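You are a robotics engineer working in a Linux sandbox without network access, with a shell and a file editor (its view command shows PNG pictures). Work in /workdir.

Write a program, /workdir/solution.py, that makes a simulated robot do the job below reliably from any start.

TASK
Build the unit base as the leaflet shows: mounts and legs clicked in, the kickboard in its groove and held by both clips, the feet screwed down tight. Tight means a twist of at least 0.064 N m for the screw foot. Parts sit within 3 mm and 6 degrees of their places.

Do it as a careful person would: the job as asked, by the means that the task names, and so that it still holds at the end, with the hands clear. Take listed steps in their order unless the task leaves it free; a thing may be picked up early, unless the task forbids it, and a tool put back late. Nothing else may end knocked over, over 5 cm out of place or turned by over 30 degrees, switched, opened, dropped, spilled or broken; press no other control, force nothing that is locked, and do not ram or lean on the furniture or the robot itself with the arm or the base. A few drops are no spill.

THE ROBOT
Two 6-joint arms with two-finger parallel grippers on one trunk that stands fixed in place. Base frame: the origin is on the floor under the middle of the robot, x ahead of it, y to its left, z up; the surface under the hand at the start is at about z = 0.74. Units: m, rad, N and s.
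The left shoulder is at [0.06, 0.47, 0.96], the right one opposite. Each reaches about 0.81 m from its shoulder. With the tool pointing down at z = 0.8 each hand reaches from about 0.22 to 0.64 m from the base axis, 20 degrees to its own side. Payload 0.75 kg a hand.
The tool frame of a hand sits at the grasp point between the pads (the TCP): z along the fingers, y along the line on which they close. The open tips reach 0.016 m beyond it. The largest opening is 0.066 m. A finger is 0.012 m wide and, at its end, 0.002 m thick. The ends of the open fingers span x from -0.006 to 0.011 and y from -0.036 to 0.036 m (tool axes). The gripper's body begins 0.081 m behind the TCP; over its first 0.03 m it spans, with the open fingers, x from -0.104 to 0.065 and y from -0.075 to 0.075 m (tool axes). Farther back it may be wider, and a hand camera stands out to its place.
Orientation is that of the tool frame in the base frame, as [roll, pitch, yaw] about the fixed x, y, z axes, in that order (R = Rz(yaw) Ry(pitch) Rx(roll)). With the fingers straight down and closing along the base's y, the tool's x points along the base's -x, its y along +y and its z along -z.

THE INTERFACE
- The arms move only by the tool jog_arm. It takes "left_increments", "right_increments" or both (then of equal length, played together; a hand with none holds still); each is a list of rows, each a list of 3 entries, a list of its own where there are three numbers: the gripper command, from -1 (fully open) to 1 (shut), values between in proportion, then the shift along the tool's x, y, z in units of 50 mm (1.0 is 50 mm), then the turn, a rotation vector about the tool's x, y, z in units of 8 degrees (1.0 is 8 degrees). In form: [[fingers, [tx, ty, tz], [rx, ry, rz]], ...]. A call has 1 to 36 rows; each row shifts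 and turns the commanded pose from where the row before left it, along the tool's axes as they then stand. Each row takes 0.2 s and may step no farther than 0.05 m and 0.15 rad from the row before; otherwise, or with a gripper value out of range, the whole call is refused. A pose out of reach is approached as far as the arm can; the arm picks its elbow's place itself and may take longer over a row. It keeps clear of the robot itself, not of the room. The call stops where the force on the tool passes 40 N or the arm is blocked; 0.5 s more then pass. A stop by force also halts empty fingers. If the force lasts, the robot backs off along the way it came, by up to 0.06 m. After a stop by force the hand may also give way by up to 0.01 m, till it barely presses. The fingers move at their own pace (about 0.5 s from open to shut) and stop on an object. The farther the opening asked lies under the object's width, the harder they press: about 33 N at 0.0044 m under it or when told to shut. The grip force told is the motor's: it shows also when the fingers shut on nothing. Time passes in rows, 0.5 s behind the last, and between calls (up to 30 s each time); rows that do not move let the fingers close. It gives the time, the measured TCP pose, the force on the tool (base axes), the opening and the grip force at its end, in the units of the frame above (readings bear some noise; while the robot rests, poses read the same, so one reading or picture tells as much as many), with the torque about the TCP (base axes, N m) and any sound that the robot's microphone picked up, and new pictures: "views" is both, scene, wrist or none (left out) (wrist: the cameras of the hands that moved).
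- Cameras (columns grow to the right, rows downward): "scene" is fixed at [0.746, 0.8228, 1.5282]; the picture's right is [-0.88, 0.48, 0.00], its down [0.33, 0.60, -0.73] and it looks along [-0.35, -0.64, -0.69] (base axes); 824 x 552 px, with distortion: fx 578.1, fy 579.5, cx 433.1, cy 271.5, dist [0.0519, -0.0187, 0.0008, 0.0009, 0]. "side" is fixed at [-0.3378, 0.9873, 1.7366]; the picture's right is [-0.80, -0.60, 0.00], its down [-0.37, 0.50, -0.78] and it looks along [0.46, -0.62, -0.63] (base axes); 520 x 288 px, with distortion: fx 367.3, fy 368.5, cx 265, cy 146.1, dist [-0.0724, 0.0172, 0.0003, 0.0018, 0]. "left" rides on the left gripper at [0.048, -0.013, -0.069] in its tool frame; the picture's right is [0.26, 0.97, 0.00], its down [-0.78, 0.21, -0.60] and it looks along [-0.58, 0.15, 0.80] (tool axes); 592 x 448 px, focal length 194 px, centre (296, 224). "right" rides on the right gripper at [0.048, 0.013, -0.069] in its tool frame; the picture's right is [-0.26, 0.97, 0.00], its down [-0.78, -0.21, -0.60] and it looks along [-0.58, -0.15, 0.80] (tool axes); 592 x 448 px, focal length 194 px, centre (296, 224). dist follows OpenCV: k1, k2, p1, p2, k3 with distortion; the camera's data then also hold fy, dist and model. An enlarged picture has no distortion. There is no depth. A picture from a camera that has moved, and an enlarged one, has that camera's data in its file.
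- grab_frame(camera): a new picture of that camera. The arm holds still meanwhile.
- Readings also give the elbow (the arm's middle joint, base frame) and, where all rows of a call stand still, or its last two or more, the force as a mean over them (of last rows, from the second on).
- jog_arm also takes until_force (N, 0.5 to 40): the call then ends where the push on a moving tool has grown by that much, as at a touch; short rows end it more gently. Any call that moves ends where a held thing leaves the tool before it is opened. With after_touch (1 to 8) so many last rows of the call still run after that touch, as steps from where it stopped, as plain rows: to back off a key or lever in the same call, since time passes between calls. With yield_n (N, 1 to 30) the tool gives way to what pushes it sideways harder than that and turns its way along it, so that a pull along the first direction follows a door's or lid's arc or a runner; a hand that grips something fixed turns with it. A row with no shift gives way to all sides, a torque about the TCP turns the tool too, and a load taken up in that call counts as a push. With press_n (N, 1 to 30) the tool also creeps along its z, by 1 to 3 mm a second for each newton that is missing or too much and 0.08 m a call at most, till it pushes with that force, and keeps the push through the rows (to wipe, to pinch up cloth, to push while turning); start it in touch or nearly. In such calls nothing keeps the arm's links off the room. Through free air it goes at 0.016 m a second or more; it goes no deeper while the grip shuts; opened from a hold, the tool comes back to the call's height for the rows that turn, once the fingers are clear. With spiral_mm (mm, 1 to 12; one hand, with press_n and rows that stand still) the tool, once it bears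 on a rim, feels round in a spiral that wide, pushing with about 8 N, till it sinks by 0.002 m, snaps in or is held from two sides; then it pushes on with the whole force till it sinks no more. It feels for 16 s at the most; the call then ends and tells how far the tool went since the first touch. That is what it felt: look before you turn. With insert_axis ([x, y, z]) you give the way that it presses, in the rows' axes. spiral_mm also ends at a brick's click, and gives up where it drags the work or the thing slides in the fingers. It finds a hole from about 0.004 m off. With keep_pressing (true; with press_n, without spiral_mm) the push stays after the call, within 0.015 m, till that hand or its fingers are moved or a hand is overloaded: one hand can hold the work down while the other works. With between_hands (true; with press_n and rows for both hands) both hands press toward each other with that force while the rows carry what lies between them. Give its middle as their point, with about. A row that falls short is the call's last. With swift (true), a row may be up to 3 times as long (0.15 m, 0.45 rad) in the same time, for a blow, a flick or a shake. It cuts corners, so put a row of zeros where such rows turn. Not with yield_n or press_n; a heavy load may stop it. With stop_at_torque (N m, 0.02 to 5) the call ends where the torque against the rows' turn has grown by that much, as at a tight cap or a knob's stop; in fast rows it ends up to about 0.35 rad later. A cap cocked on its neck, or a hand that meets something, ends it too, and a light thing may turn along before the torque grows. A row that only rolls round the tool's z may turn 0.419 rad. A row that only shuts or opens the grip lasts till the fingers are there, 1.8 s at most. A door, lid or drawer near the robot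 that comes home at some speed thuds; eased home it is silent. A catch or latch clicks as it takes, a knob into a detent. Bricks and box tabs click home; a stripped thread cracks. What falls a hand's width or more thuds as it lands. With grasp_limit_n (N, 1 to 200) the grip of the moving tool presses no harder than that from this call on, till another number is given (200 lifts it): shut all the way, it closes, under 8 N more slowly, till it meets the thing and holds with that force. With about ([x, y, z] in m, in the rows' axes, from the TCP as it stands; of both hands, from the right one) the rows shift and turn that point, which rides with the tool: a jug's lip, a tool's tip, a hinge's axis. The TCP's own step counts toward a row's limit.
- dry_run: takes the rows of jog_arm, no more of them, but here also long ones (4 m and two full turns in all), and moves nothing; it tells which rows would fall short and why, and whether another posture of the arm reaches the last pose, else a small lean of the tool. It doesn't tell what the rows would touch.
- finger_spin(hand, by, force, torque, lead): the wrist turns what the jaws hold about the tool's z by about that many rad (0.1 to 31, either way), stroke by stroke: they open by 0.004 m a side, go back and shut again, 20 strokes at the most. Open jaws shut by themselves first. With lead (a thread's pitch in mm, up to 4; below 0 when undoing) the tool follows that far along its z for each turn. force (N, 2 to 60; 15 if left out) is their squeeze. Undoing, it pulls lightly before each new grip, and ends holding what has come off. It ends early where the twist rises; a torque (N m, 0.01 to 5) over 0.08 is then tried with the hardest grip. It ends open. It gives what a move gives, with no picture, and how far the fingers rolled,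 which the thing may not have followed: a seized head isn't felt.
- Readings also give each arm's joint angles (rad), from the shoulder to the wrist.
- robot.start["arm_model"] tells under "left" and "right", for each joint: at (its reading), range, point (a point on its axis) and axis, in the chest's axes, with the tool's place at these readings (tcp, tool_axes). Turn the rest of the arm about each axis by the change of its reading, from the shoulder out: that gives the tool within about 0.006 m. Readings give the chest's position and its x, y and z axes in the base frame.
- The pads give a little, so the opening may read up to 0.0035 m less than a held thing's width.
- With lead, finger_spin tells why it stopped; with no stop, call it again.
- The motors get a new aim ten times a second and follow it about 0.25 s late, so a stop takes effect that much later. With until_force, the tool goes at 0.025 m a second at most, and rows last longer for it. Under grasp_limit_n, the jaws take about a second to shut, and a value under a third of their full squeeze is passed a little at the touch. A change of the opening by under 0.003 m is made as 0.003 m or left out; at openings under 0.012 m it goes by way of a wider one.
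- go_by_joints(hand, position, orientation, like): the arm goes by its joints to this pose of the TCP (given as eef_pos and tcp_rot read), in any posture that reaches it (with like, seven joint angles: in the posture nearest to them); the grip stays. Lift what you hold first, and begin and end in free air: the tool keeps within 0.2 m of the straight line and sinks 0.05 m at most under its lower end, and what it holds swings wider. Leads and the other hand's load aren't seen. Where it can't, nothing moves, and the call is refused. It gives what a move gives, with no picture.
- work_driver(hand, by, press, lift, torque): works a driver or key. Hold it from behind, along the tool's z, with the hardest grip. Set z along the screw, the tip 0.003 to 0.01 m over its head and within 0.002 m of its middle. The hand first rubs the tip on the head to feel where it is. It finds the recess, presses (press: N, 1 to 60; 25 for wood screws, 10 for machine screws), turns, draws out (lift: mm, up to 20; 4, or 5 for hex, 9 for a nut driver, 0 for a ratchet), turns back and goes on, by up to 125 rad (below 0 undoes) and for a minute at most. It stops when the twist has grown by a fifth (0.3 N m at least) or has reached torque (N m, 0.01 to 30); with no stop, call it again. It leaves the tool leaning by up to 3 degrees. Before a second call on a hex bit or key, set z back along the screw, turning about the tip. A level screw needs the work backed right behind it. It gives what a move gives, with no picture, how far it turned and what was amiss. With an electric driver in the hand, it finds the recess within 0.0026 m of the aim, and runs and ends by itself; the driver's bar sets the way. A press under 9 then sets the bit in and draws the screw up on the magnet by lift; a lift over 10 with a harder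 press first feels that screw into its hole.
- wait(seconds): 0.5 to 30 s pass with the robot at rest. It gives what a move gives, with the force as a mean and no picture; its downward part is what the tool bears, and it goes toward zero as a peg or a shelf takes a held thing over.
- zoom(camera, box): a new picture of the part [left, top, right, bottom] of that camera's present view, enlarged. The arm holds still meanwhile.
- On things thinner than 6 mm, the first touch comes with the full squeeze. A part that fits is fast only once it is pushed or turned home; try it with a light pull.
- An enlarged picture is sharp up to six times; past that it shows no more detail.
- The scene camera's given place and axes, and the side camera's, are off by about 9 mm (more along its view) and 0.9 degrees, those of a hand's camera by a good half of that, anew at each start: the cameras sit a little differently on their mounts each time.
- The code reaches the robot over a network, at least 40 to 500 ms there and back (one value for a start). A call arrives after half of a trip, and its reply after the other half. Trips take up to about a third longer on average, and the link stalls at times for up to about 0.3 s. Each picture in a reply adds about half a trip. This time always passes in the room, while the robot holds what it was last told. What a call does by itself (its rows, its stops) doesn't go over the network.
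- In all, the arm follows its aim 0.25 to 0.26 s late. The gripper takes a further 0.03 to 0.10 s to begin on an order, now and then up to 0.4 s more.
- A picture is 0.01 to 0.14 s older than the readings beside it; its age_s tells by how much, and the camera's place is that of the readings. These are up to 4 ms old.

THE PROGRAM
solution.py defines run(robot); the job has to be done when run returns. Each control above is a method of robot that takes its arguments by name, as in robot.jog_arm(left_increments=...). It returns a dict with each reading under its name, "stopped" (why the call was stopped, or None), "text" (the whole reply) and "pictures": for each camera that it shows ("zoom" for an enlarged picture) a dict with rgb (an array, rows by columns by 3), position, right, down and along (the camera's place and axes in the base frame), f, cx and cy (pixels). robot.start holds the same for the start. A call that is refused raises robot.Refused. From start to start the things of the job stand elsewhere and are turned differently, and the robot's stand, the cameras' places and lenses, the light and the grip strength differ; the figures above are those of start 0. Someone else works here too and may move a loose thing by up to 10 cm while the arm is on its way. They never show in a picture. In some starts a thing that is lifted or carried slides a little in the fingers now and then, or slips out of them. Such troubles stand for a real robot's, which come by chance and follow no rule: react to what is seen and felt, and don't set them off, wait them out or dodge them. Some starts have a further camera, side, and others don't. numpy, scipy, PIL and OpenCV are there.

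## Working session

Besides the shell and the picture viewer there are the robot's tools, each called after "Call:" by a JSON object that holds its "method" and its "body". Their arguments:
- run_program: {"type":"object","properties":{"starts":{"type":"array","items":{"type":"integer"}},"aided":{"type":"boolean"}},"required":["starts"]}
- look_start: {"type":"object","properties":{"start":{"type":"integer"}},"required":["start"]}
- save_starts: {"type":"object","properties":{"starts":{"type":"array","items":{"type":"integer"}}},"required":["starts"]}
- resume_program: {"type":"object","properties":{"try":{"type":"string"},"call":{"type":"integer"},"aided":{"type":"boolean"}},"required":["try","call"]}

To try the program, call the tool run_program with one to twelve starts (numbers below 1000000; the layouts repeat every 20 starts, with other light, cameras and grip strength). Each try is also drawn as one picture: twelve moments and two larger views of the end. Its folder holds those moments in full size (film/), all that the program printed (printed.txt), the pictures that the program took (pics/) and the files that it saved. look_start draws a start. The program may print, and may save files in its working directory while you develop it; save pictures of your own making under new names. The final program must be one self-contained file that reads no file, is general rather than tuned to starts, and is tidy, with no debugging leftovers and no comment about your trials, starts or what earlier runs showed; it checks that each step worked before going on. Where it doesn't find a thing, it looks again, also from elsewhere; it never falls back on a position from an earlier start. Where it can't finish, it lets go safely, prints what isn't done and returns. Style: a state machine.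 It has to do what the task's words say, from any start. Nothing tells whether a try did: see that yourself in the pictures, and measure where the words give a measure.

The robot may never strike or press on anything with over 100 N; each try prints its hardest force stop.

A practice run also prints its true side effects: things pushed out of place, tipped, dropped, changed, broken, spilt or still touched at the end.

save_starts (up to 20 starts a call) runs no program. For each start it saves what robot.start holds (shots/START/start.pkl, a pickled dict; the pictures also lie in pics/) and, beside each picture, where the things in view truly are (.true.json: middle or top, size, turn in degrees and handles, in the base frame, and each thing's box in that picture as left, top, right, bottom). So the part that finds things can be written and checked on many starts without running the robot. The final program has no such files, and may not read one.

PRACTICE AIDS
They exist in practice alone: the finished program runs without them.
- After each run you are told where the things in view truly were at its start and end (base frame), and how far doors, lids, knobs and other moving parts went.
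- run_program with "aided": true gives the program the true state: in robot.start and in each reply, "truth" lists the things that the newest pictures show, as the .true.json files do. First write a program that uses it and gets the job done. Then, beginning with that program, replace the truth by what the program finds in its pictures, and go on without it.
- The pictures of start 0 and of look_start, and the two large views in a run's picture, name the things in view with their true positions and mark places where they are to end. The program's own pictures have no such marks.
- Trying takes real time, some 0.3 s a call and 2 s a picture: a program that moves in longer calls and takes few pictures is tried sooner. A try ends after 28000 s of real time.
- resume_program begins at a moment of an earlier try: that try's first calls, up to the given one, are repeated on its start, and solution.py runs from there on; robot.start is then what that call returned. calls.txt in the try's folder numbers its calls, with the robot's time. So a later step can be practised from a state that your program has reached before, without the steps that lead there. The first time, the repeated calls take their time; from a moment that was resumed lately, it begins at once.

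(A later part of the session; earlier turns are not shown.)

```bash
cd /workdir && cat src/k_builder.py
```

```text
# ------------------------------------------------------------------------- the state machine

MOST_TROUBLES, MOST_STEPS = 30, 1200
SEEN_BEFORE = (0.008, 0.008, 0.005, 0.15, 0.15, 0.3)
SEEN_CLOSELY = (0.003, 0.003, 0.001, 0.01, 0.01, 0.03)
IN_THE_JAWS = (0.003, 0.0008, 0.003, 0.015, 0.08, 0.02)
BETWEEN_FLAT_PADS = (0.0005, 0.0004, 0.005, 0.003, 0.08, 0.008)
IN_ITS_SEAT = (0.003, 0.003, 0.005, 0.03, 0.03, 0.1)
ON_ITS_LEG = (0.002, 0.002, 0.003, 0.01, 0.01, 0.01)
SLIPS = ([(drop, 0) for drop in (0, 0.007, 0.014)]
         + [(0, sign * turn) for turn in (0.2, 0.45, 0.7, 0.9) for sign in (1, -1)])
TAB_TRIALS = [at(y=y) @ rz(turn) for y in (-0.0015, 0.0005) for turn in (0.0, 0.04, -0.04)]


def floor_is_sure(fit, matched=200):
    return fit.matched >= matched and fit.share >= (0.75 if fit.matched > 130 else 0.9)


def bears_twist(twists):
    """Whether the last twists have risen well over the earlier ones, which were friction alone."""
    friction = np.median(twists[:-5] or twists[:1])
    return twists[-1] > friction + 0.22 or np.mean(twists[-5:]) > friction + 0.125


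class Builder(Workplace):
    """Each state is a method that does one step, checks it, and returns the next state."""

    def __init__(self, robot):
        super().__init__(robot)
        self.first_views = []
        self.move = None   # the pick and put that is under way
        self.pending = []  # the filled seats that are being worked on or have to be looked at
        self.doubt = None  # the place around which parts may have moved
        self.drag = None   # the hold and the shift with which the floor board is to be dragged
        self.hindered = False  # whether things were moved to get at the next part
        self.troubles = self.steps = 0

    def step(self, state):
        """Runs one state and gives the next; after trouble, that is the recovery."""
        self.steps += 1
        try:
            return state()
        except Exception as trouble:  # whatever it was, the hand must be made safe
            print(f'{state.__name__}: {trouble}')
            self.troubles, self.setbacks = self.troubles + 1, self.setbacks + 1
            return self.recover if self.troubles < MOST_TROUBLES + 4 else None

    def is_spent(self):
        return self.troubles >= MOST_TROUBLES or self.steps >= MOST_STEPS

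    # Getting to know the place

    def make_ready(self):
        """Parks both arms and gets to know their joints."""
        self.floor = None
        for arm in self.arms:
            self.park(arm)
            arm.measure_play()
        return self.find_floor

    def find_floor(self):
        """Looks for the floor board, first in the middle of the table and then all over it."""
        for reach in (0.2, 0.35, 0.8):
            targets = TABLE_POINTS[norm(TABLE_POINTS[:, :2] - (0.43, 0), axis=1) < reach]
            for arm in (arm for arm in self.arms if not arm.load):
                for view in self.views(arm, targets, 3):
                    if self.spot_floor(view):
                        return self.choose if self.first_views else self.calibrate
        raise Trouble('the floor board is not to be seen')

    def spot_floor(self, view):
        """Whether a view shows the floor board, where it was or anywhere else."""
        before = self.floor
        for anywhere in ([True] if before is None else [False, True]):
            if anywhere:
                self.floor = find_floor(view, before).pose
            fit = self.fit_floor([view], (12, 7, 4, 3), FREE)
            if floor_is_sure(fit, 90 if self.first_views else 200):
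                self.floor = levelled(fit.pose)
                return True
        self.floor = before
        return False

    def calibrate(self):
        """Views the floor board from many postures to learn where hands and cameras truly are."""
        sightings = []
        for arm in self.arms:
            first = len(sightings)
            for view in self.views(arm, place(self.floor, FLOOR_EDGES.points), 13, least=0.6):
                fit = fit_floor_widely(view, [self.floor])
                if not floor_is_sure(fit):
                    fit = find_floor(view, self.floor)
                if floor_is_sure(fit):
                    sightings.append((view, view.to_camera @ fit.pose, fit.doubt))
                    self.floor, misses = calibrate(self.arms, sightings, self.floor)
            if len(sightings) - first < 8:
                raise Trouble('too few clear views of the floor board')
        if np.percentile(misses, 85) > 2.5:
            raise Trouble('the views of the floor board disagree')
        self.first_views = [view for view, *_ in sightings]
        for view in self.first_views:
            view.update()
        for arm in self.arms:
            learn_colours(arm, [view for view in self.first_views if view.arm is arm], self.floor)
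        return self.survey

    def survey(self):
        """Looks anew at the parts around a place in doubt, or else all over for missing ones."""
        centre, radius = (spot(self.floor), 2.0) if self.doubt is None else (self.doubt, 0.17)

        def near(points):
            return norm(points[..., :2] - centre[:2], axis=-1) < radius

        targets, views, self.doubt = TABLE_POINTS[near(TABLE_POINTS)], [], None
        for arm in self.arms[::-1]:
            own = targets[targets[:, 1] * arm.sign > -0.1]
            if len(own) > 0.4 * len(targets):
                views += self.views(arm, own, 10 if radius > 1 else 5)
        filled = carve(views, self.floor)
        if self.table is None:
            self.table = find_table(filled)
            self.ground = Space(np.maximum(bare_ground(), find_leaflet(filled, self.table)),
                                find_holders(self.first_views + views, filled, self.table)).heights
        if radius < 1:
            self.parts = [part for part in self.parts if not near(spot(part.pose))]
        found = find_parts(views, filled, self.table & near(GRID) & (self.ground < 0.8),
                           self.space(parts=False).heights, self.things(), self.missing())
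        self.parts += found
        self.ground = Space(self.ground, [
            place(part.pose, KICKBOARD_STAND) for part in found if part.kind is KICKBOARD
            and tilt_of(part.pose) < 0.2 and not self.is_on_floor(part.pose)]).heights
        if self.missing() and (found or radius < 1):
            return self.survey
        return self.search_seats if self.missing() else self.choose

    def search_seats(self):
        """Looks for a missing part in the seats that are taken to be empty."""
        kind = self.missing()[0]
        for seat in self.empty_seats(kind):
            if self.look_at(seat).share > 0.8:
                seat.filled, self.pending = True, [seat]
                return self.check
        raise Trouble(f'a {kind.name} is not to be seen')

    def missing(self):
        """The kinds of the parts that are neither seated nor known to lie somewhere."""
        kinds = [seat.kind for seat in self.seats if not seat.filled]
        for part in self.parts:
            kinds.remove(part.kind)
        return kinds

    # Deciding

    def choose(self):
        """Decides what to do next."""
        seats = self.open_seats()
        if self.is_spent():
            return self.finish
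        if self.move:
            kind = self.move.part.kind
            hopeful = self.move.failures < (4 if kind is KICKBOARD else 2)
            plan_put(self, self.move, self.empty_seats(kind) if hopeful else [])
            return self.carry
        if self.pending:
            return self.check
        if self.doubt is not None or self.table is None:
            return self.survey
        if not seats:
            return self.finish
        kind = seats[0].kind
        for seat in seats:
            if seat.filled and (kind is not FOOT or plan_screwing(self, seat)):
                self.pending = [seat]
                return self.tighten if kind is FOOT else self.regrip
        staged = [part for part in self.parts if self.is_on_floor(part.pose)]
        self.drag = not staged and not self.hindered and plan_drag(self, plan_shift(self))
        if self.drag:
            return self.drag_floor
        if not self.empty_seats(kind):
            raise Trouble('a foot is out of reach')
        for parts in (staged, self.parts):
            parts = [part for part in parts if part.kind is kind]
            self.move = parts and plan_move(self, parts, self.empty_seats(kind))
            if self.move:
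                return self.examine
        return self.make_room if parts else self.survey

    def make_room(self):
        """Finds out what keeps the hands from the next part: the floor board or a loose part."""
        self.hindered, kind = True, self.open_seats()[0].kind
        parts = [part for part in self.parts if part.kind is kind]
        for shift, other in clearances(self, parts)[:12]:
            self.drag, self.move = plan_drag(self, shift), other and plan_aside(self, other)
            if self.drag or self.move:
                return self.drag_floor if self.drag else self.examine
        self.nipping = not self.nipping
        if not self.nipping:
            self.doubt = spot(parts[0].pose)
            raise Trouble(f'there is no way to take a {kind.name} to its seat')
        return self.choose

    # Picking and putting

    def examine(self):
        """Looks closely at the chosen part, and plans again from what is seen."""
        part = self.move.part
        kind, self.doubt = part.kind, spot(part.pose)
        views = self.close_views(self.move.arm, kind, part.pose, part)
        fit = self.fit_loose(part, views)
        if fit.share < 0.65:
            raise Trouble(f'the {kind.name} is not where it was')
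        part.pose, self.doubt, seats = fit.pose, None, self.empty_seats(kind)
        self.move = plan_move(self, [part], seats) if seats else plan_aside(self, part)
        if not self.move:
            raise Trouble(f'the {kind.name} is out of reach')
        return self.pick

    def fit_loose(self, part, views):
        """Fits a loose part where it was, either end first, or else rolled a little way."""
        kind, best = part.kind, Fit(part.pose)
        others, support = self.things(without=[part]), self.space(parts=False).heights
        for roll in (0, 0.009, -0.009):
            pose = at(*roll * unit(np.cross(Z, part.pose[:3, 2]))) @ part.pose
            fits = [fit_resting(kind, guess, views, others, support, SEEN_BEFORE)
                    for guess in [pose] + [pose @ kind.flip] * (kind.bulk > 0)]
            best = max(best, *fits, key=lambda fit: merit(kind, fit))
            if best.share > 0.8:
                break
        return best

    def approach(self, move):
        """Brings the open jaws over a part, and finds the part once more from there."""
        arm, part = move.arm, move.part
        self.travel(arm, arm.joints_for(drawn_back(part.pose @ inv(move.held), 0.045)))
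        arm.set_jaws(move.opening)
        view = self.close_up(arm, place(part.pose, part.kind.corners))
        fit = fit_part(part.kind, part.pose, [view], self.things(without=[part, move.seat]),
                       SEEN_CLOSELY, max(part.pose[2, 3], TABLE) if tilt_of(part.pose) < 0.3 else 0)
        if fit.expected > 20 and fit.share < 0.5:
            raise Trouble(f'the {part.kind.name} is not under the hand')
        if part.kind is KICKBOARD:  # its ends are out of sight from here
            fit.pose = fit.pose @ at(x=-spot(inv(part.pose) @ fit.pose)[0])
        part.pose = fit.pose

    def grasp(self, move):
        """Comes down around a part and shuts the jaws on it."""
        arm, tool = move.arm, move.part.pose @ inv(move.held)
        arm.settle(drawn_back(tool, 0.032), PAD, 0.07 * (move.opening - move.width))
        if arm.reach(tool, 0.004, 0.009) > 0.005:
            raise Trouble(f'the fingers do not get around the {move.part.kind.name}')
        move.held = at(*(tool[:3, :3].T @ arm.miss(tool)) * [1, 0, 1]) @ move.held
        arm.set_jaws(0)
        if not arm.holds(move.width):
            raise Trouble(f'the {move.part.kind.name} is not between the jaws')
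        arm.load, arm.sounds = solids_of(move.part.kind, move.held), []

    def pick(self):
        """Takes the part and lifts it."""
        move = self.move
        self.doubt = spot(move.part.pose)
        self.approach(move)
        self.grasp(move)
        self.parts.remove(move.part)
        self.doubt, move.origin = None, move.arm.tool()
        move.arm.slide(at(z=0.03) @ move.origin)
        return self.carry

    def tool_for(self, offset):
        """The tool pose that puts the held part at its goal, displaced in the goal's own axes."""
        return self.floor @ self.move.goal @ offset @ inv(self.move.held)

    def height(self):
        """How far the held part is above its goal."""
        move = self.move
        return (spot(move.arm.tool() @ move.held) - spot(self.floor @ move.goal))[2]

    def see_held(self):
        """Finds how the part lies in the jaws; tells by how much it has turned there."""
        move, kind = self.move, self.move.part.kind
        if not move.arm.holds(move.width):
            raise Trouble(f'the {kind.name} has left the jaws')
        view = self.close_up(move.arm, place(move.arm.tool() @ move.held, kind.corners))
        tool, best = move.arm.tool(), Fit(move.held)
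        others = [thing for thing in self.things() if thing[0].colour == kind.colour]
        for drop, turn in SLIPS:
            guess = at(z=-drop) @ tool @ at(*PAD) @ ry(turn) @ at(*-PAD) @ move.held
            spread, axes = (BETWEEN_FLAT_PADS, guess) if kind is KICKBOARD else (IN_THE_JAWS, tool)
            fit = fit_part(kind, guess, [view], others, spread, axes=axes)
            best = max(best, fit, key=lambda fit: fit.share)
            if best.share > 0.8:
                break
        if best.share < 0.6:
            if move.troubled:
                return 0.0
            raise Trouble(f'the {kind.name} is not seen in the jaws')
        turned = norm(step_of(inv(tool @ move.held) @ best.pose)[3:5])
        move.held = inv(tool) @ best.pose
        move.arm.load = solids_of(kind, move.held)
        return turned

    def carry(self):
        """Brings the part high over its goal, and looks at it and at what is to take it."""
        arm, seat, kind = self.move.arm, self.move.seat, self.move.part.kind
        tool = at(z=0.03 + (kind.entry if seat else 0.015)) @ self.tool_for(np.eye(4))
        if seat and kind is not KICKBOARD:
            tool = self.beside(arm, tool, spot(self.seat_pose(seat), kind.entry * Z))
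        self.travel(arm, arm.joints_for(tool))
        arm.rest()
        if self.see_held() > 0.15:
            return self.choose
        if not seat:
            self.track_floor([self.view(arm)])
            return self.set_down
        seen = self.track_seat(arm, seat, (kind, arm.tool() @ self.move.held))
        if not seen and not self.move.troubled:
            raise Trouble(f'the seat of the {kind.name} is not where it was')
        return self.slot_in if kind is KICKBOARD else self.insert

    def set_down(self):
        """Stands or lays the part at a free place; after trouble, it is then looked at anew."""
        move = self.move
        clear = 0.036 if move.troubled or move.part.kind is KICKBOARD else 0.006
        move.arm.settle(at(z=clear) @ self.tool_for(np.eye(4)),
                        spot(move.held, move.part.kind.middle), 0.001)
        self.lower(self.floor @ move.goal, np.arange(clear - 0.0067, -0.001, -0.006))
        move.part.pose = at(z=-self.height()) @ move.arm.tool() @ move.held
        self.parts.append(move.part)
        if move.troubled:
            self.doubt = spot(move.part.pose)
        return self.release

    def lower(self, goal, heights):
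        """Lowers the part from one height over a goal to the next, till something holds it up."""
        for height in heights:
            tool = at(z=height) @ goal @ inv(self.move.held)
            self.move.arm.slide(tool, 0.003)
            if self.move.arm.miss(tool, spot(self.move.held))[2] < -0.003:
                break

    def sink(self, goal):
        """Lowers the part to its goal, with a light push where it catches; True if it gets in."""
        move, kind = self.move, self.move.part.kind
        self.lower(goal, [*np.arange(kind.entry - 0.005, kind.halt + 0.002, -0.007), kind.halt])
        before = kind.entry + 0.001
        while kind.caught < self.height() < before - 0.0015:
            before = self.height()
            move.arm.push(-9 * Z)
        move.arm.force = np.zeros(3)
        return self.height() < kind.caught

    def insert(self):
        """Brings the part into its seat; where it lands on the rim, it tries another place."""
        move, kind = self.move, self.move.part.kind
        for _ in range(4 if kind is MOUNT else 1):
            aim = likeliest_mouth(kind.play, move.landings) - move.drift
            goal = self.floor @ at(*aim) @ move.goal
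            hover = at(z=kind.entry + 0.005) @ goal @ inv(move.held)
            move.arm.settle(hover, spot(move.held), 0.0003 + 0.4 * kind.play)
            if self.sink(goal):
                return self.hook_in if kind is CLIP else self.press
            landing = spot(inv(self.floor) @ move.arm.tool() @ move.held) - spot(move.goal)
            move.landings.append(landing)
            move.drift = 0.6 * move.drift + 0.4 * np.clip(landing - aim, -0.002, 0.002) * [1, 1, 0]
            move.arm.slide(at(z=0.008) @ hover)
        if len(move.landings) > (15 if kind is MOUNT else 7):
            raise Trouble(f'the {kind.name} does not go in')
        return self.carry

    def hook_in(self):
        """Guides the tab of a clip that is on its leg along the kickboard and into the rail.

        A clip that is held up is let go where it is: pulled back, it would wedge on the leg.
        """
        move, seat = self.move, self.move.seat
        goal = self.floor @ move.goal @ TAB_TRIALS[seat.tries % len(TAB_TRIALS)]
        self.lower(goal, [height for height in (0.0225, 0.0165) if height < self.height() + 0.004])
        if self.height() < 0.0185:
            self.lower(self.floor @ move.goal, (0.01, 0.004, -0.001))
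        seat.filled, self.pending = True, [seat]
        return self.release

    def slot_in(self):
        """Sets the leaning kickboard on the groove's edge, slides it in and rights it."""
        move, arm = self.move, self.move.arm
        for leaning in at(y=[0, 0.0012, 0.002]) @ KICKBOARD_LEAN:
            arm.settle(self.tool_for(at(z=0.014) @ leaning), spot(move.held), 0.001)
            self.lower(self.floor @ move.goal @ leaning, np.arange(0.006, -0.008, -0.002))
            move.held = inv(arm.tool()) @ at(z=0.0043 - self.height()) @ arm.tool() @ move.held
            for offset in (at(z=0.001) @ KICKBOARD_LEAN, at(y=-0.007, z=-0.002) @ KICKBOARD_LEAN,
                           at(y=-0.002, z=-0.002), at(z=-0.003)):
                arm.slide(self.tool_for(offset), 0.0015)
            if self.height() < KICKBOARD.caught:
                return self.true_up
            arm.slide(self.tool_for(at(z=0.025)))
            self.see_held()
        raise Trouble('the kickboard does not go into the groove')

    def true_up(self):
        """Shifts the kickboard along the groove, till its rails are in line with the legs."""
        move, lead = self.move, 0.0
        for _ in range(7):
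            move.arm.slide(self.tool_for(at(x=lead, z=-0.0025)))
            off = spot(inv(self.floor @ move.goal) @ move.arm.tool() @ move.held)[0]
            if abs(off) < 0.0005:
                break
            lead = np.clip(lead - 0.8 * off, -0.012, 0.012)
        move.seat.filled, self.pending = True, [move.seat]
        return self.release

    def press(self):
        """Presses the part home, harder and harder where it has to snap in."""
        move, seat = self.move, self.move.seat
        try:
            for force in (12, 17, 22, 26, 30, 34) if seat.kind.snaps else (8, 10):
                if not move.arm.has_heard('snap'):
                    move.arm.push(-force * Z)
        except Trouble as stop:
            print(f'press: {stop}')
        seat.snapped = seat.snapped or move.arm.has_heard('snap')
        seat.filled, self.pending = True, [seat]
        return self.release

    def release(self):
        """Unloads the arm, opens the jaws and lifts them clear."""
        arm, self.move = self.move.arm, None
        arm.load = []
        arm.let_go()
        arm.slide(drawn_back(arm.tool_at(arm.goal), 0.032))
        return self.choose

    # Finishing a filled seat

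    def check(self):
        """Looks at how the part sits in its seat."""
        seat = self.pending[0]
        kind, fit = seat.kind, self.look_at(seat)
        seat.seen, self.pending = inv(self.floor) @ fit.pose, self.pending[1:]
        off = abs(step_of(inv(seat.local) @ seat.seen))
        seat.filled = (fit.share > (0.8 if kind is KICKBOARD else 0.65)
                       and norm(off[:2]) < 0.012 and norm(off[3:5]) < 0.15)
        if not seat.filled:
            seat.done = seat.snapped = False
            if fit.share > 0.85:
                self.parts.append(Part(kind, fit.pose))
            elif self.doubt is None:
                self.doubt = spot(fit.pose)
            raise Trouble(f'the {kind.name} is not in its seat')
        self.hindered, self.nipping, self.setbacks = False, False, 0
        sits = off[2] < 0.0022 and (kind.round or off[5] < 0.09)
        if kind is KICKBOARD:
            sits = sits and off[0] < min(0.0012 + 0.0003 * seat.tries, 0.002) and off[3] < 0.04
            aim_clips(self.seats, seat.seen)
        if kind is CLIP and not sits:
            self.pending += self.filled_seats(KICKBOARD)
        fast = seat.snapped or not kind.snaps or seat.tries > 1
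        seat.done = sits and fast and kind is not FOOT
        seat.tries = 0 if seat.done or kind is FOOT else seat.tries + 1
        if seat.tries > 6:
            raise Trouble(f'the {kind.name} does not go home')
        return self.choose

    def look_at(self, seat):
        """Fits the part in a seat, from more and more sides till it is clearly seen.

        The kickboard is measured against the floor board's sides in the very same pictures.
        """
        pose, gauged, sure = self.seat_pose(seat), seat.kind is KICKBOARD, False
        arm = self.active or min(self.arms, key=lambda arm: norm(arm.shoulder - spot(pose)))
        for count in range(1 + gauged, 5):
            views = self.close_views(arm, seat.kind, self.seat_pose(seat), seat, count)
            floor = self.track_floor(views if gauged else [self.view(arm)])
            fit = self.fit_seated(seat, views)
            found = floor and floor.matched > 60
            sure = found and floor.doubt[0, 0] < 0.00062 ** 2 if gauged else sure or found
            if fit.share > 0.8 and (fit.matched > 30 or count > 1) and (sure or not gauged):
                return fit
        if not sure:
            raise Trouble('the floor board is not where it was')
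        return fit

    def fit_seated(self, seat, views):
        """Fits a part in its seat, or else above it, leaning, upside down or screwed in."""
        pose, others = self.seat_pose(seat), self.things(without=[seat])
        above = max(pose[2, 3] + seat.kind.entry * (seat.kind is not CLIP), FLOOR_TOP)
        offsets = list(at(z=np.arange(0, seat.kind.entry, 0.007)))
        offsets += {KICKBOARD: [rx(-0.12), at(y=-0.004, z=0.003) @ rx(-0.25), rx(0.12)],
                    LEG: [LEG.flip], FOOT: [at(z=-0.011), at(z=-0.006)]}.get(seat.kind, [])
        best = Fit(pose)
        for offset in offsets:
            fit = fit_part(seat.kind, pose @ offset, views, others, IN_ITS_SEAT, above)
            best = max(best, fit, key=lambda fit: fit.share)
            if best.share > 0.88:
                break
        return best

    def regrip(self):
        """Takes hold of a part that is not quite home, and moves it there."""
        seat = self.pending[0]
        self.move = move = plan_hold(self, [seat])
        if not move:
            raise Trouble(f'there is no way to take hold of the {seat.kind.name}')
        self.approach(move)
        self.grasp(move)
        return {KICKBOARD: self.true_up, CLIP: self.hook_in}.get(seat.kind, self.press)

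    def tighten(self):
        """Screws a foot down, stroke by stroke, till it bears the twist that makes it tight."""
        seat, twists = self.pending[0], []
        arm = plan_screwing(self, seat)
        self.travel(arm, screwing_posture(arm, at(z=0.03) @ self.floor @ seat.seen))
        arm.set_jaws(FULL_OPENING)
        self.track_floor([self.view(arm)])
        for _ in range(8):
            left = self.see_foot(arm, seat)
            self.wind_back(arm, self.floor @ seat.seen)
            twists.append(arm.twist())
            if self.stroke(arm, left, twists):
                if self.see_foot(arm, seat) > 0.0028:
                    raise Trouble('the foot jams before it is down')
                seat.done = True
                self.pending = [] if self.open_seats() else self.filled_seats(KICKBOARD)
                arm.slide(at(z=0.025) @ arm.tool_at(arm.goal))
                return self.choose
        raise Trouble('the foot does not come tight')

    def see_foot(self, arm, seat):
        """Finds the foot between the open jaws; tells how far it has yet to go down.

        Where it is not in its old place, the floor board may have gone along with the hand.
        """
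        pose = self.floor @ seat.local @ at(z=seat.seen[2, 3] - seat.local[2, 3] - 0.001)
        for guess in (pose, at(*(spot(arm.tool()) - spot(pose))[:2]) @ pose):
            view = self.close_up(arm, place(guess, FOOT.corners))
            fit = fit_part(FOOT, guess, [view], [], ON_ITS_LEG, FLOOR_TOP + FOOT_TIGHT + 0.02)
            if fit.share >= 0.6:
                break
        else:
            raise Trouble('the foot is not seen on its leg')
        shift = spot(fit.pose, 0.028 * Z) - spot(pose, 0.028 * Z)
        self.floor = at(*shift[:2]) @ self.floor
        seat.seen = inv(self.floor) @ at(*shift) @ pose
        return seat.seen[2, 3] - FOOT_TIGHT

    @staticmethod
    def wind_back(arm, foot):
        """Turns the open jaws back, centres them on the foot, and starts them forward."""
        start = arm.tool_at(screwing_posture(arm, foot))
        arm.roll(STROKE[0])
        if norm(arm.miss(start, np.zeros(3)) * [1, 1, 0.5]) > 0.0013:
            arm.slide(at(z=0.02) @ arm.tool_at(arm.goal))
            arm.settle(at(z=0.02) @ start, np.zeros(3), 0.0007)
            arm.slide(start)
        arm.roll(STROKE[1])

    @staticmethod
    def stroke(arm, left, twists):
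        """Turns the foot, by small steps where it may come down; True once it bears a twist."""
        arm.set_jaws(0, limit=12)
        if not arm.holds(FOOT.holds[0][1]):
            raise Trouble('the foot is not between the jaws')
        sunk = FOOT_PITCH * (STROKE[2:] - STROKE[1]) / 2 / np.pi
        path = arm.joints_for(at(z=-np.minimum(sunk, max(left, 0))) @ arm.tool_at(arm.goal))
        path[:, 5] = STROKE[2:]
        for piece in np.split(path, np.flatnonzero(sunk[1:] > left - 0.002) + 1):
            arm.follow(piece)
            twists.append(arm.twist())
            if bears_twist(twists):
                break
        arm.set_jaws(FULL_OPENING)
        return bears_twist(twists)

    def drag_floor(self):
        """Drags the floor board by a seated part, to bring the open seats within reach."""
        (move, shift), self.pending = self.drag, self.filled_seats(KICKBOARD)
        arm = move.arm
        self.approach(move)
        self.grasp(move)
        arm.load, start = [], arm.tool()
        arm.force = 10 * unit(shift)
        for tool in straight(start, at(*shift) @ start, 0.015):
            arm.reach(tool, 0.004, 0.02)
        self.floor = at(*(spot(arm.tool(), PAD) - spot(start, PAD)) * [1, 1, 0]) @ self.floor
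        arm.trim = np.zeros(6)
        arm.let_go()
        arm.slide(at(z=0.032) @ arm.tool_at(arm.goal))
        return self.find_floor

    # Trouble and the end

    def recover(self):
        """Gets the hand clear after trouble, and notes what has to be looked at again."""
        arm, move = self.active, self.move
        if move:
            move.failures += 1
            if move.arm.load and not move.arm.holds(move.width):
                self.doubt, move.arm.load = spot(move.arm.tool()), []
                if move.seat and norm((self.doubt - spot(self.seat_pose(move.seat)))[:2]) < 0.03:
                    self.pending = [move.seat]
            if not move.arm.load or self.pending:
                self.move, move.arm.load = None, []
        if arm and arm.load:
            arm.push(np.zeros(3))
        elif arm:
            arm.let_go()
        if arm:
            self.park(arm)
        if self.is_spent():
            return self.finish
        return self.find_floor if self.first_views else self.make_ready

    def finish(self):
        """Sets down what is still held, and parks the arms."""
        if self.move and self.move.arm.load:
            plan_put(self, self.move, [])
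            for state in (self.carry, self.set_down, self.release):
                state()
        if self.active:
            self.active.let_go()
            self.park(self.active)
        return None


def run(robot):
    builder = Builder(robot)
    state = builder.make_ready
    while state:
        state = builder.step(state)
    left = [seat.kind.name for seat in builder.seats if not seat.done]
    print('Not done: ' + ', '.join(left) if left else 'The unit base is built.')
```

```bash
cd /workdir && cat src/a_head.py src/b_parts.py src/c_arm.py
```

```text
"""Builds the unit base: mounts, legs, kickboard, clips and feet, in the leaflet's order.

The program is a state machine (class Builder). It calibrates both arms on the floor board,
finds the parts with the hand cameras, and brings each part to its seat, by way of the board
where one grasp cannot do it. Poses are 4 x 4 matrices in the base frame; units are m, rad, N.
"""
import copy
import itertools
from dataclasses import dataclass, field, replace

import cv2
import numpy as np
from numpy.linalg import inv, norm
from scipy import ndimage
from scipy.linalg import block_diag
from scipy.optimize import least_squares
from scipy.spatial import ConvexHull
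from scipy.spatial.transform import Rotation


class Trouble(Exception):
    """A step did not work out; the robot has to let go and look again."""


# ---------------------------------------------------------------------------------- geometry

X, Y, Z = np.eye(3)


def at(x=0.0, y=0.0, z=0.0):
    """A translation, or an array of them."""
    p = np.stack(np.broadcast_arrays(x, y, z), -1)
    pose = np.zeros(p.shape[:-1] + (4, 4)) + np.eye(4)
    pose[..., :3, 3] = p
    return pose


def about(axis, angle):
    """A turn about a coordinate axis, or an array of them."""
    pose = np.zeros(np.shape(angle) + (4, 4)) + np.eye(4)
    i, j = (axis + 1) % 3, (axis + 2) % 3
    pose[..., i, i] = pose[..., j, j] = np.cos(angle)
    pose[..., j, i] = np.sin(angle)
    pose[..., i, j] = -np.sin(angle)
    return pose


def rx(angle):
    return about(0, angle)


def ry(angle):
    return about(1, angle)


def rz(angle):
    return about(2, angle)


def pose_of(step):
    """The pose for a shift and a rotation vector."""
    pose = at(*step[:3])
    pose[:3, :3] = Rotation.from_rotvec(step[3:6]).as_matrix()
    return pose


def step_of(pose):
    """The shift and the rotation vector of a pose, or of each in a row of poses."""
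    turn = Rotation.from_matrix(pose[..., :3, :3]).as_rotvec()
    return np.concatenate([pose[..., :3, 3], turn], -1)


def place(pose, points):
    """Points (n x 3) carried by a pose or by an array of poses."""
    return np.asarray(points) @ pose[..., :3, :3].swapaxes(-1, -2) + pose[..., None, :3, 3]


def spot(pose, point=(0.0, 0.0, 0.0)):
    """One point carried by a pose or by an array of poses."""
    return place(pose, [point])[..., 0, :]


def unit(v):
    return v / np.maximum(norm(v, axis=-1, keepdims=True), 1e-12)


def yaw_of(pose):
    return np.arctan2(pose[1, 0], pose[0, 0])


def tilt_of(pose):
    return np.arccos(np.clip(pose[..., 2, 2], -1, 1))


def straight(start, end, stride):
    """Poses on the straight way between two poses, without the first."""
    step = step_of(inv(start) @ end)
    count = int(max(norm(step[:3]), 0.2 * norm(step[3:])) / stride) + 1
    return np.array([start @ pose_of(step * k / count) for k in range(1, count + 1)])


def lattice(*axes):
    """All combinations of the values along each axis, one in each row."""
    return np.array(list(itertools.product(*axes)), float)


# ------------------------------------------------------------------------------------- parts

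TABLE = 0.74
FLOOR_HALF = np.array([0.15, 0.14])
FLOOR_THICKNESS = 0.018
GROOVE = (-0.1208, -0.1033)
HOLES = lattice((-0.1, 0.1), (-0.068, 0.09))
HOLE_RADIUS = 0.0075
PAD = np.array([0.003, 0.0, 0.006])


def lathe(*rings):
    """Corners of a convex turned shape, from (radius, height) pairs in mm."""
    angle = np.arange(48) * np.pi / 24
    return np.concatenate([np.c_[r * np.cos(angle), r * np.sin(angle), np.full(48, z)]
                           for r, z in rings]) / 1000


def block(xs, ys, zs):
    """Corners of a box, from its limits in mm."""
    return lattice(xs, ys, zs) / 1000


@dataclass(eq=False)
class Kind:
    """A kind of part. Its frame lies at the end that goes down, with z along its axis."""
    name: str
    colour: str
    pieces: list        # convex pieces that make up its shape
    tilts: tuple        # the tilts (degrees) at which it can rest on a level top
    holds: list         # height, width and steepest lean (degrees) of each place to grip it
    entry: float        # how far it goes down from the rim of its seat
    play: float         # how far off the middle of its seat it still goes in
    snaps: bool = False
    round: bool = True
    convex: bool = False
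    halt: float = 0.0   # how far over its seat it stops, to be aimed anew
    bulk: float = 0.0   # the height about which it looks much the same end for end

    def __post_init__(self):
        self.corners = np.concatenate(self.pieces)
        self.hulls = [self.corners] if self.convex else self.pieces
        self.caught = self.halt + min(0.55 * (self.entry - self.halt), 0.006)
        self.middle = np.array([0.0, 0.0, self.corners[:, 2].max() / 2])
        self.flip = at(z=self.bulk) @ ry(np.pi) @ at(z=-self.bulk)

    def resting(self, tilt, yaw):
        """The pose in which it rests on the plane z = 0, with its middle over the origin."""
        pose = rz(yaw) @ rx(np.radians(tilt)) @ at(*-self.middle)
        return at(z=-place(pose, self.corners)[:, 2].min()) @ pose


RAILS = [block((x - 13, x + 13), (8, 16), (45, 82)) for x in (-100, 100)]
KICKBOARD_STAND = block((-65, 65), (-31, 31), (-5, 27))
FLOOR_BLOCK = block((-150, 150), (-140, 140), (-18, 0))
FLOOR_STRIP = block((-150, 150), (-140, -120), (-18, 0))
ROBOT_STAND = block((-300, 175), (-900, 900), (740, 835))
HOLDER = block((-76, 76), (-76, 76), (0, 17))
MOUNT = Kind('mount', 'black', [lathe((7, 0), (7, 10)), lathe((28, 10.5), (28, 14), (27, 15)),
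                                lathe((20.5, 15), (20.5, 35))],
             (0, 27, 109, 180), [(0.03, 0.041, 60)], 0.0105, 0.0005, snaps=True)
LEG = Kind('leg', 'black', [lathe((15, 0), (16, 1), (16, 20)), lathe((18, 20), (18, 52)),
                            lathe((16, 52), (16, 84), (15, 85))],
           (0, 90), [(0.069, 0.032, 90), (0.042, 0.036, 130)], 0.020, 0.001, snaps=True,
           bulk=0.0425)
KICKBOARD = Kind('kickboard', 'green',
                 [block((x, x + 30), (-8, 8), (0, 88)) for x in range(-150, 150, 30)],
                 (0, 90), [(0.068, 0.016, 40)], 0.005, 0.004, round=False, convex=True)
CLIP = Kind('clip', 'orange', [lathe((20.5, 0), (20.5, 16)), block((-3, 3), (-33, -19), (0, 16)),
                               block((-8.7, 8.7), (-35, -32), (0, 16))],
            (0,), [(0.013, 0.041, 40)], 0.033, 0.001, round=False, halt=0.023)
FOOT = Kind('foot', 'grey', [lathe((9, 0), (10.3, 2), (10.3, 20)),
                             lathe((23.6, 20), (24.6, 21), (24.6, 35), (23.6, 36))],
            (0, 52, 90, 180), [(0.030, 0.0495, 130)], 0.0085, 0.001, bulk=0.028)
KINDS = (MOUNT, LEG, KICKBOARD, CLIP, FOOT)
FOOT_TIGHT = 0.0695
FOOT_PITCH = 0.004


@dataclass(eq=False)
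class Part:
    """A loose part and where it was last seen."""
    kind: Kind
    pose: np.ndarray


@dataclass(eq=False)
class Seat:
    """A place for a part, in the frame of the floor board's upper face."""
    kind: Kind
    local: np.ndarray
    seen: np.ndarray = None  # where its part was last seen to sit
    filled: bool = False
    snapped: bool = False
    done: bool = False
    tries: int = 0           # how often its part was seen to be not quite home


def make_seats():
    """All seats, in the order of the leaflet's steps."""
    return ([Seat(MOUNT, at(x, y, -0.0105)) for x, y in HOLES]
            + [Seat(LEG, at(x, y, 0.0045)) for x, y in HOLES]
            + [Seat(KICKBOARD, at(0.0, np.mean(GROOVE), -0.005))]
            + [Seat(CLIP, at(x, y, 0.0565)) for x, y in HOLES if y < 0]
            + [Seat(FOOT, at(x, y, 0.081)) for x, y in HOLES])


def aim_clips(seats, kickboard):
    """Turns the clips' seats so that their tabs point at the rails of the seated kickboard."""
    for seat in (seat for seat in seats if seat.kind is CLIP):
        hole = spot(seat.local)
        way = spot(kickboard, (hole[0], 0.0105, 0.06)) - hole
        seat.local = at(*hole) @ rz(np.arctan2(way[0], -way[1]))


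def solids_of(kind, pose):
    """The convex solids that a part takes up."""
    return [place(pose, piece) for piece in kind.pieces + (RAILS if kind is KICKBOARD else [])]


# -------------------------------------------------------------------------------------- arms

UPPER_ARM, BEND = np.hypot(0.3, 0.05955), np.arctan2(0.05955, 0.3)
FOREARM, HAND = 0.3, 0.1997
FULL_OPENING, JAW_ROOM = 0.066, 0.014
JOINT_LOW = np.array([-2.0, -0.9, 0.50, -2.0, 0.28, -2.9])
JOINT_HIGH = np.array([2.0, 1.19, 2.75, 2.0, 2.08, 2.9])
STIFFNESS = np.array([100.0, 300.0, 300.0, 50.0, 100.0, 50.0])
RUN_UP = np.array([0.02, 0.035, 0.028, 0.02, 0.02, 0.02])


def camera_of(picture):
    """The pose of a picture's camera, as the joints' readings give it."""
    axes = np.transpose([picture[name] for name in ('right', 'down', 'along')])
    return pose_of(np.r_[picture['position'], Rotation.from_matrix(axes).as_rotvec()])


class Arm:
    """One soft arm. Its commands make up for sag, joint friction and the force it exerts."""

    def __init__(self, robot, side):
        self.robot, self.side = robot, side
        self.sign = 1 if side == 'left' else -1
        self.shoulder = np.array([0.06, 0.47 * self.sign, 0.96])
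        self.reply = robot.start
        self.pose = self._read_pose()
        self.offsets, self.stand = np.zeros(6), np.eye(4)
        self.eye = self.nominal_eye = inv(self.pose) @ camera_of(robot.start['pictures'][side])
        self.wood, self.white = np.zeros(3), 0.0
        self.sag = np.array([0.0, -0.015, -0.007, 0.0, 0.0, 0.0])
        self.slack = np.array([0.005, 0.012, 0.007, 0.003, 0.003, 0.004])
        self.bearing, self.trim = np.zeros(6), np.zeros(6)
        self.force = np.zeros(3)
        self.opening = FULL_OPENING
        self.load, self.sight = [], None
        self.sounds = []
        self.command, self.goal, self.anchored = self.pose, self.joints(), False

    # Kinematics

    def adopt(self, errors):
        """Takes on errors of the joint readings, of the camera's mount and of the arm's stand."""
        self.offsets, self.eye = errors[:6], self.nominal_eye @ pose_of(errors[6:12])
        self.stand = at(*self.shoulder) @ pose_of(errors[12:]) @ at(*-self.shoulder)

    def elbow(self, q):
        return (at(*self.shoulder) @ rz(q[..., 0]) @ ry(q[..., 1] + BEND) @ at(z=UPPER_ARM)
                @ ry(q[..., 2] - BEND - np.pi / 2))

    def forward(self, q):
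        return (self.elbow(q) @ at(FOREARM) @ rx(q[..., 3]) @ ry(q[..., 4]) @ rx(q[..., 5])
                @ at(HAND) @ ry(np.pi / 2))

    def jacobian(self, q):
        tool = self.forward(q)
        steps = [step_of(inv(tool) @ moved) for moved in self.forward(q + 1e-5 * np.eye(6))]
        return np.kron(np.eye(2), tool[:3, :3]) @ np.transpose(steps) / 1e-5

    def tool_at(self, q):
        """Where the tool truly is when the joints read q."""
        return self.stand @ self.forward(q + self.offsets)

    def joints_for(self, tool):
        """The joint readings that bring the tool to a pose, or to each of many."""
        tool = inv(self.stand) @ tool
        wrist = tool[..., :3, 3] - HAND * tool[..., :3, 2] - self.shoulder
        out, up = norm(wrist[..., :2], axis=-1), wrist[..., 2]
        span = np.hypot(out, up)
        cosine = (UPPER_ARM ** 2 + span ** 2 - FOREARM ** 2) / (2 * UPPER_ARM * span)
        raised = np.arctan2(out, up) - np.arccos(np.clip(cosine, -1, 1))
        pitch = np.arctan2(UPPER_ARM * np.cos(raised) - up, out - UPPER_ARM * np.sin(raised))
        heading = np.arctan2(wrist[..., 1], wrist[..., 0])
        rest = ry(-pitch) @ rz(-heading) @ tool @ ry(-np.pi / 2)
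        return np.stack([heading, raised - BEND, pitch + np.pi / 2 - raised + BEND,
                         np.arctan2(rest[..., 1, 0], -rest[..., 2, 0]),
                         np.arccos(np.clip(rest[..., 0, 0], -1, 1)),
                         np.arctan2(rest[..., 0, 1], rest[..., 0, 2])], -1) - self.offsets

    @staticmethod
    def strain(q):
        """A cost for postures near full stretch or a straight wrist; infinite out of range."""
        cost = (6 * np.maximum(0.9 - q[..., 2], 0) ** 2 + 6 * np.maximum(0.6 - q[..., 4], 0) ** 2
                + 0.1 * q[..., 3] ** 2 + 0.02 * q[..., 5] ** 2)
        return np.where(((q >= JOINT_LOW) & (q <= JOINT_HIGH)).all(-1), cost, np.inf)

    def facing(self, point, lean=0.0, sway=0.0, roll=0.0):
        """A tool pose at a point: fingers down, then leaning outward, sideways, and rolled."""
        heading = np.arctan2(*(point - self.shoulder)[1::-1])
        return at(*point) @ rz(heading) @ ry(np.pi - lean) @ rx(sway) @ rz(roll)

    # Readings

    def read(self, name):
        return np.array(self.reply[f'{self.side}_{name}'])

    def _read_pose(self):
        turn = Rotation.from_euler('xyz', self.read('tcp_rot')).as_rotvec()
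        return pose_of(np.r_[self.read('eef_pos'), turn])

    def joints(self):
        """The joint readings, refined by the finer reading of the tool's pose."""
        q = np.delete(self.read('joint angles'), 2)
        q[[0, 3, 5]] *= -self.sign
        tool = self.forward(q)
        miss = np.kron(np.eye(2), tool[:3, :3]) @ step_of(inv(tool) @ self.pose)
        weight = np.diag([1, 1, 1, 0.3, 0.3, 0.3])
        slope = weight @ self.jacobian(q)
        return q + np.linalg.solve(slope.T @ slope + 0.01 * np.eye(6), slope.T @ weight @ miss)

    def tool(self):
        return self.tool_at(self.joints())

    def holds(self, width):
        return abs(self.read('width') + 0.001 - width) < 0.0035

    def twist(self):
        """The torque against a roll of the tool, with that of the joint's own friction."""
        return -self.pose[:3, 2] @ self.read('wrist_torque')

    def has_heard(self, sound):
        return any(sound in line for line in self.sounds)

    # Commands

    def _take(self, reply):
        self.reply = reply
        self.pose = self._read_pose()
        self.sounds += [line for line in reply['text'].splitlines() if line.startswith('heard')]
        if reply['stopped']:
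            self.command, self.goal = self.pose, self.joints()
            self.force, self.trim, self.anchored = np.zeros(3), np.zeros(6), False
            raise Trouble(f'{self.side} arm: {reply["stopped"]}')

    def _play(self, commands, **options):
        """Sends joint commands, one row each, or more where the step is long."""
        grip, rows = 1 - 2 * self.opening / FULL_OPENING, []
        for target in self.forward(np.array(commands)):
            for pose in straight(self.command, target, 0.029):
                step = step_of(inv(self.command) @ pose)
                rows.append([grip, (step[:3] / 0.05).tolist(), (np.degrees(step[3:]) / 8).tolist()])
                self.command = pose
        for first in range(0, len(rows), 36):
            self._take(self.robot.jog_arm(**{f'{self.side}_increments': rows[first:first + 36]},
                                          **options))

    def _torque(self, q, force):
        slope = self.jacobian(q + self.offsets)
        lever = self.tool_at(q)[:3, :3] @ PAD
        return slope.T @ np.r_[force, np.cross(lever, force)]

    def _aim(self, q):
        """The command under which the joints come to rest at q."""
        give = self._torque(q, self.force) / STIFFNESS if self.force.any() else 0.0
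        stretch = max(1.0, (norm((spot(self.forward(q)) - self.shoulder)[:2]) / 0.4) ** 2)
        sag = self.sag * [1, stretch, 1, 1, 1, 1]
        return q + sag + self.trim + self.slack * self.bearing + give

    def anchor(self):
        """Makes the commanded pose known again; the hand has to be in free air."""
        if not self.anchored:
            self.goal, self.bearing = self.joints(), np.zeros(6)
            self.command = self.forward(self._aim(self.goal))
            turn = Rotation.from_matrix(self.command[:3, :3]).as_euler('xyz')
            try:
                self._take(self.robot.go_by_joints(
                    hand=self.side, position=spot(self.command).tolist(), orientation=turn.tolist(),
                    like=self.read('joint angles').tolist()))
                self.anchored = True
            except self.robot.Refused:
                self.command = self.pose

    def follow(self, path):
        """Moves along joint positions, taking up the slack of each joint that turns back."""
        commands = []
        for q in path:
            before = self.bearing
            self.bearing = np.clip(before + (q - self.goal) / 0.001, -1, 1)
            if abs(self.bearing - before).max() > 0.9:
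                commands.append(self._aim(self.goal) - 0.15 * self.slack * self.bearing)
            commands.append(self._aim(q))
            self.goal = q
        self._play(commands)

    def within_range(self, path):
        if ((path < JOINT_LOW - 0.13) | (path > JOINT_HIGH + 0.1)).any():
            raise Trouble(f'{self.side} arm: out of reach')
        return path

    def miss(self, tool, point=PAD):
        """How far a point that rides with the tool is from where a tool pose would put it."""
        return spot(tool, point) - spot(self.tool(), point)

    def slide(self, tool, stride=0.005):
        """Moves the tool straight to a pose."""
        way = straight(self.tool_at(self.goal), tool, stride)
        self.follow(self.within_range(self.joints_for(way)))

    def reach(self, tool, least, most):
        """Slides to a pose and corrects a lag within limits; tells how far off the tool stays."""
        self.slide(tool)
        for _ in range(2):
            if not least < norm(self.miss(tool)) < most:
                break
            lag = self.goal - self.joints()
            self.bearing = np.clip(self.bearing + np.clip(lag / 0.003, -1, 1), -1, 1)
            self.trim = self.trim + 0.6 * lag
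            self.rest()
        return norm(self.miss(tool))

    def settle(self, tool, point, tolerance):
        """Comes down to a pose with a run-up in each joint, till a point is right.

        The first go ends a little higher, for the sag at this place is not known yet.
        """
        self.goal, below = self.within_range(self.joints_for(at(z=[0, -0.008]) @ tool))
        self.bearing = np.where(below >= self.goal, 1.0, -1.0)
        run_up = self.bearing * RUN_UP + below - self.goal

        def come_down():
            self._play([self._aim(self.goal) - k * run_up for k in (1.2, 1, 0.5, 0.25, 0.1, 0)])

        if not self.trim.any():
            goal, self.goal = self.goal, 2 * self.goal - below
            come_down()
            self.goal, self.trim = goal, np.clip(0.9 * (self.goal - self.joints()), -0.02, 0.02)
        for gain in (0.7, 0.6, 0.5, 0.4, 0.0):
            come_down()
            miss = norm(self.miss(tool, point) * [1, 1, 0.3])
            if not tolerance < miss < 0.02:
                break
            self.trim = self.trim + gain * (self.goal - self.joints())
        if miss > 0.004:
            self.anchored = False
            raise Trouble(f'{self.side} arm: does not come to its aim')

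    def push(self, force):
        """Exerts a force from where the tool now is; a force of zero lets it relax."""
        self.goal, self.force = self.joints(), np.array(force, float)
        self.bearing = np.tanh(self._torque(self.goal, self.force) / STIFFNESS / 0.002)
        self._play([self._aim(self.goal)] * 3)

    def rest(self):
        self._play([self._aim(self.goal)])

    def set_jaws(self, opening, limit=200):
        self.opening = opening
        self._play([self._aim(self.goal)], grasp_limit_n=limit)
        self.rest()

    def let_go(self):
        """Unloads the arm, so that it does not spring away, and opens the jaws."""
        self.push(np.zeros(3))
        self.set_jaws(min(self.read('width') + JAW_ROOM + 0.004, FULL_OPENING))

    def roll(self, angle):
        """Turns the last joint alone, to an angle."""
        self.follow(np.linspace(self.goal, np.r_[self.goal[:5], angle], 40)[1:]
                    if abs(angle - self.goal[5]) > 0.5 else [np.r_[self.goal[:5], angle]])

    def measure_play(self):
        """Swings all joints a little to find their sag and the slack that friction leaves."""
        way, lags = np.array([1, 1, -1, 1, 1, 1]), []
        for start, end in ((0, 0.04), (0.04, 0)) * 3:
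            commands = [self.goal + self.sag + k * way for k in np.linspace(start, end, 6)[1:]]
            self._play(commands)
            lags.append(commands[-1] - self.joints())
        forth, back = np.mean(lags[2::2], 0), np.mean(lags[1::2], 0)
        self.slack = np.clip((forth - back) / 2 * way, 0.002, 0.02)
        self.sag, self.bearing = (forth + back) / 2, -way
```

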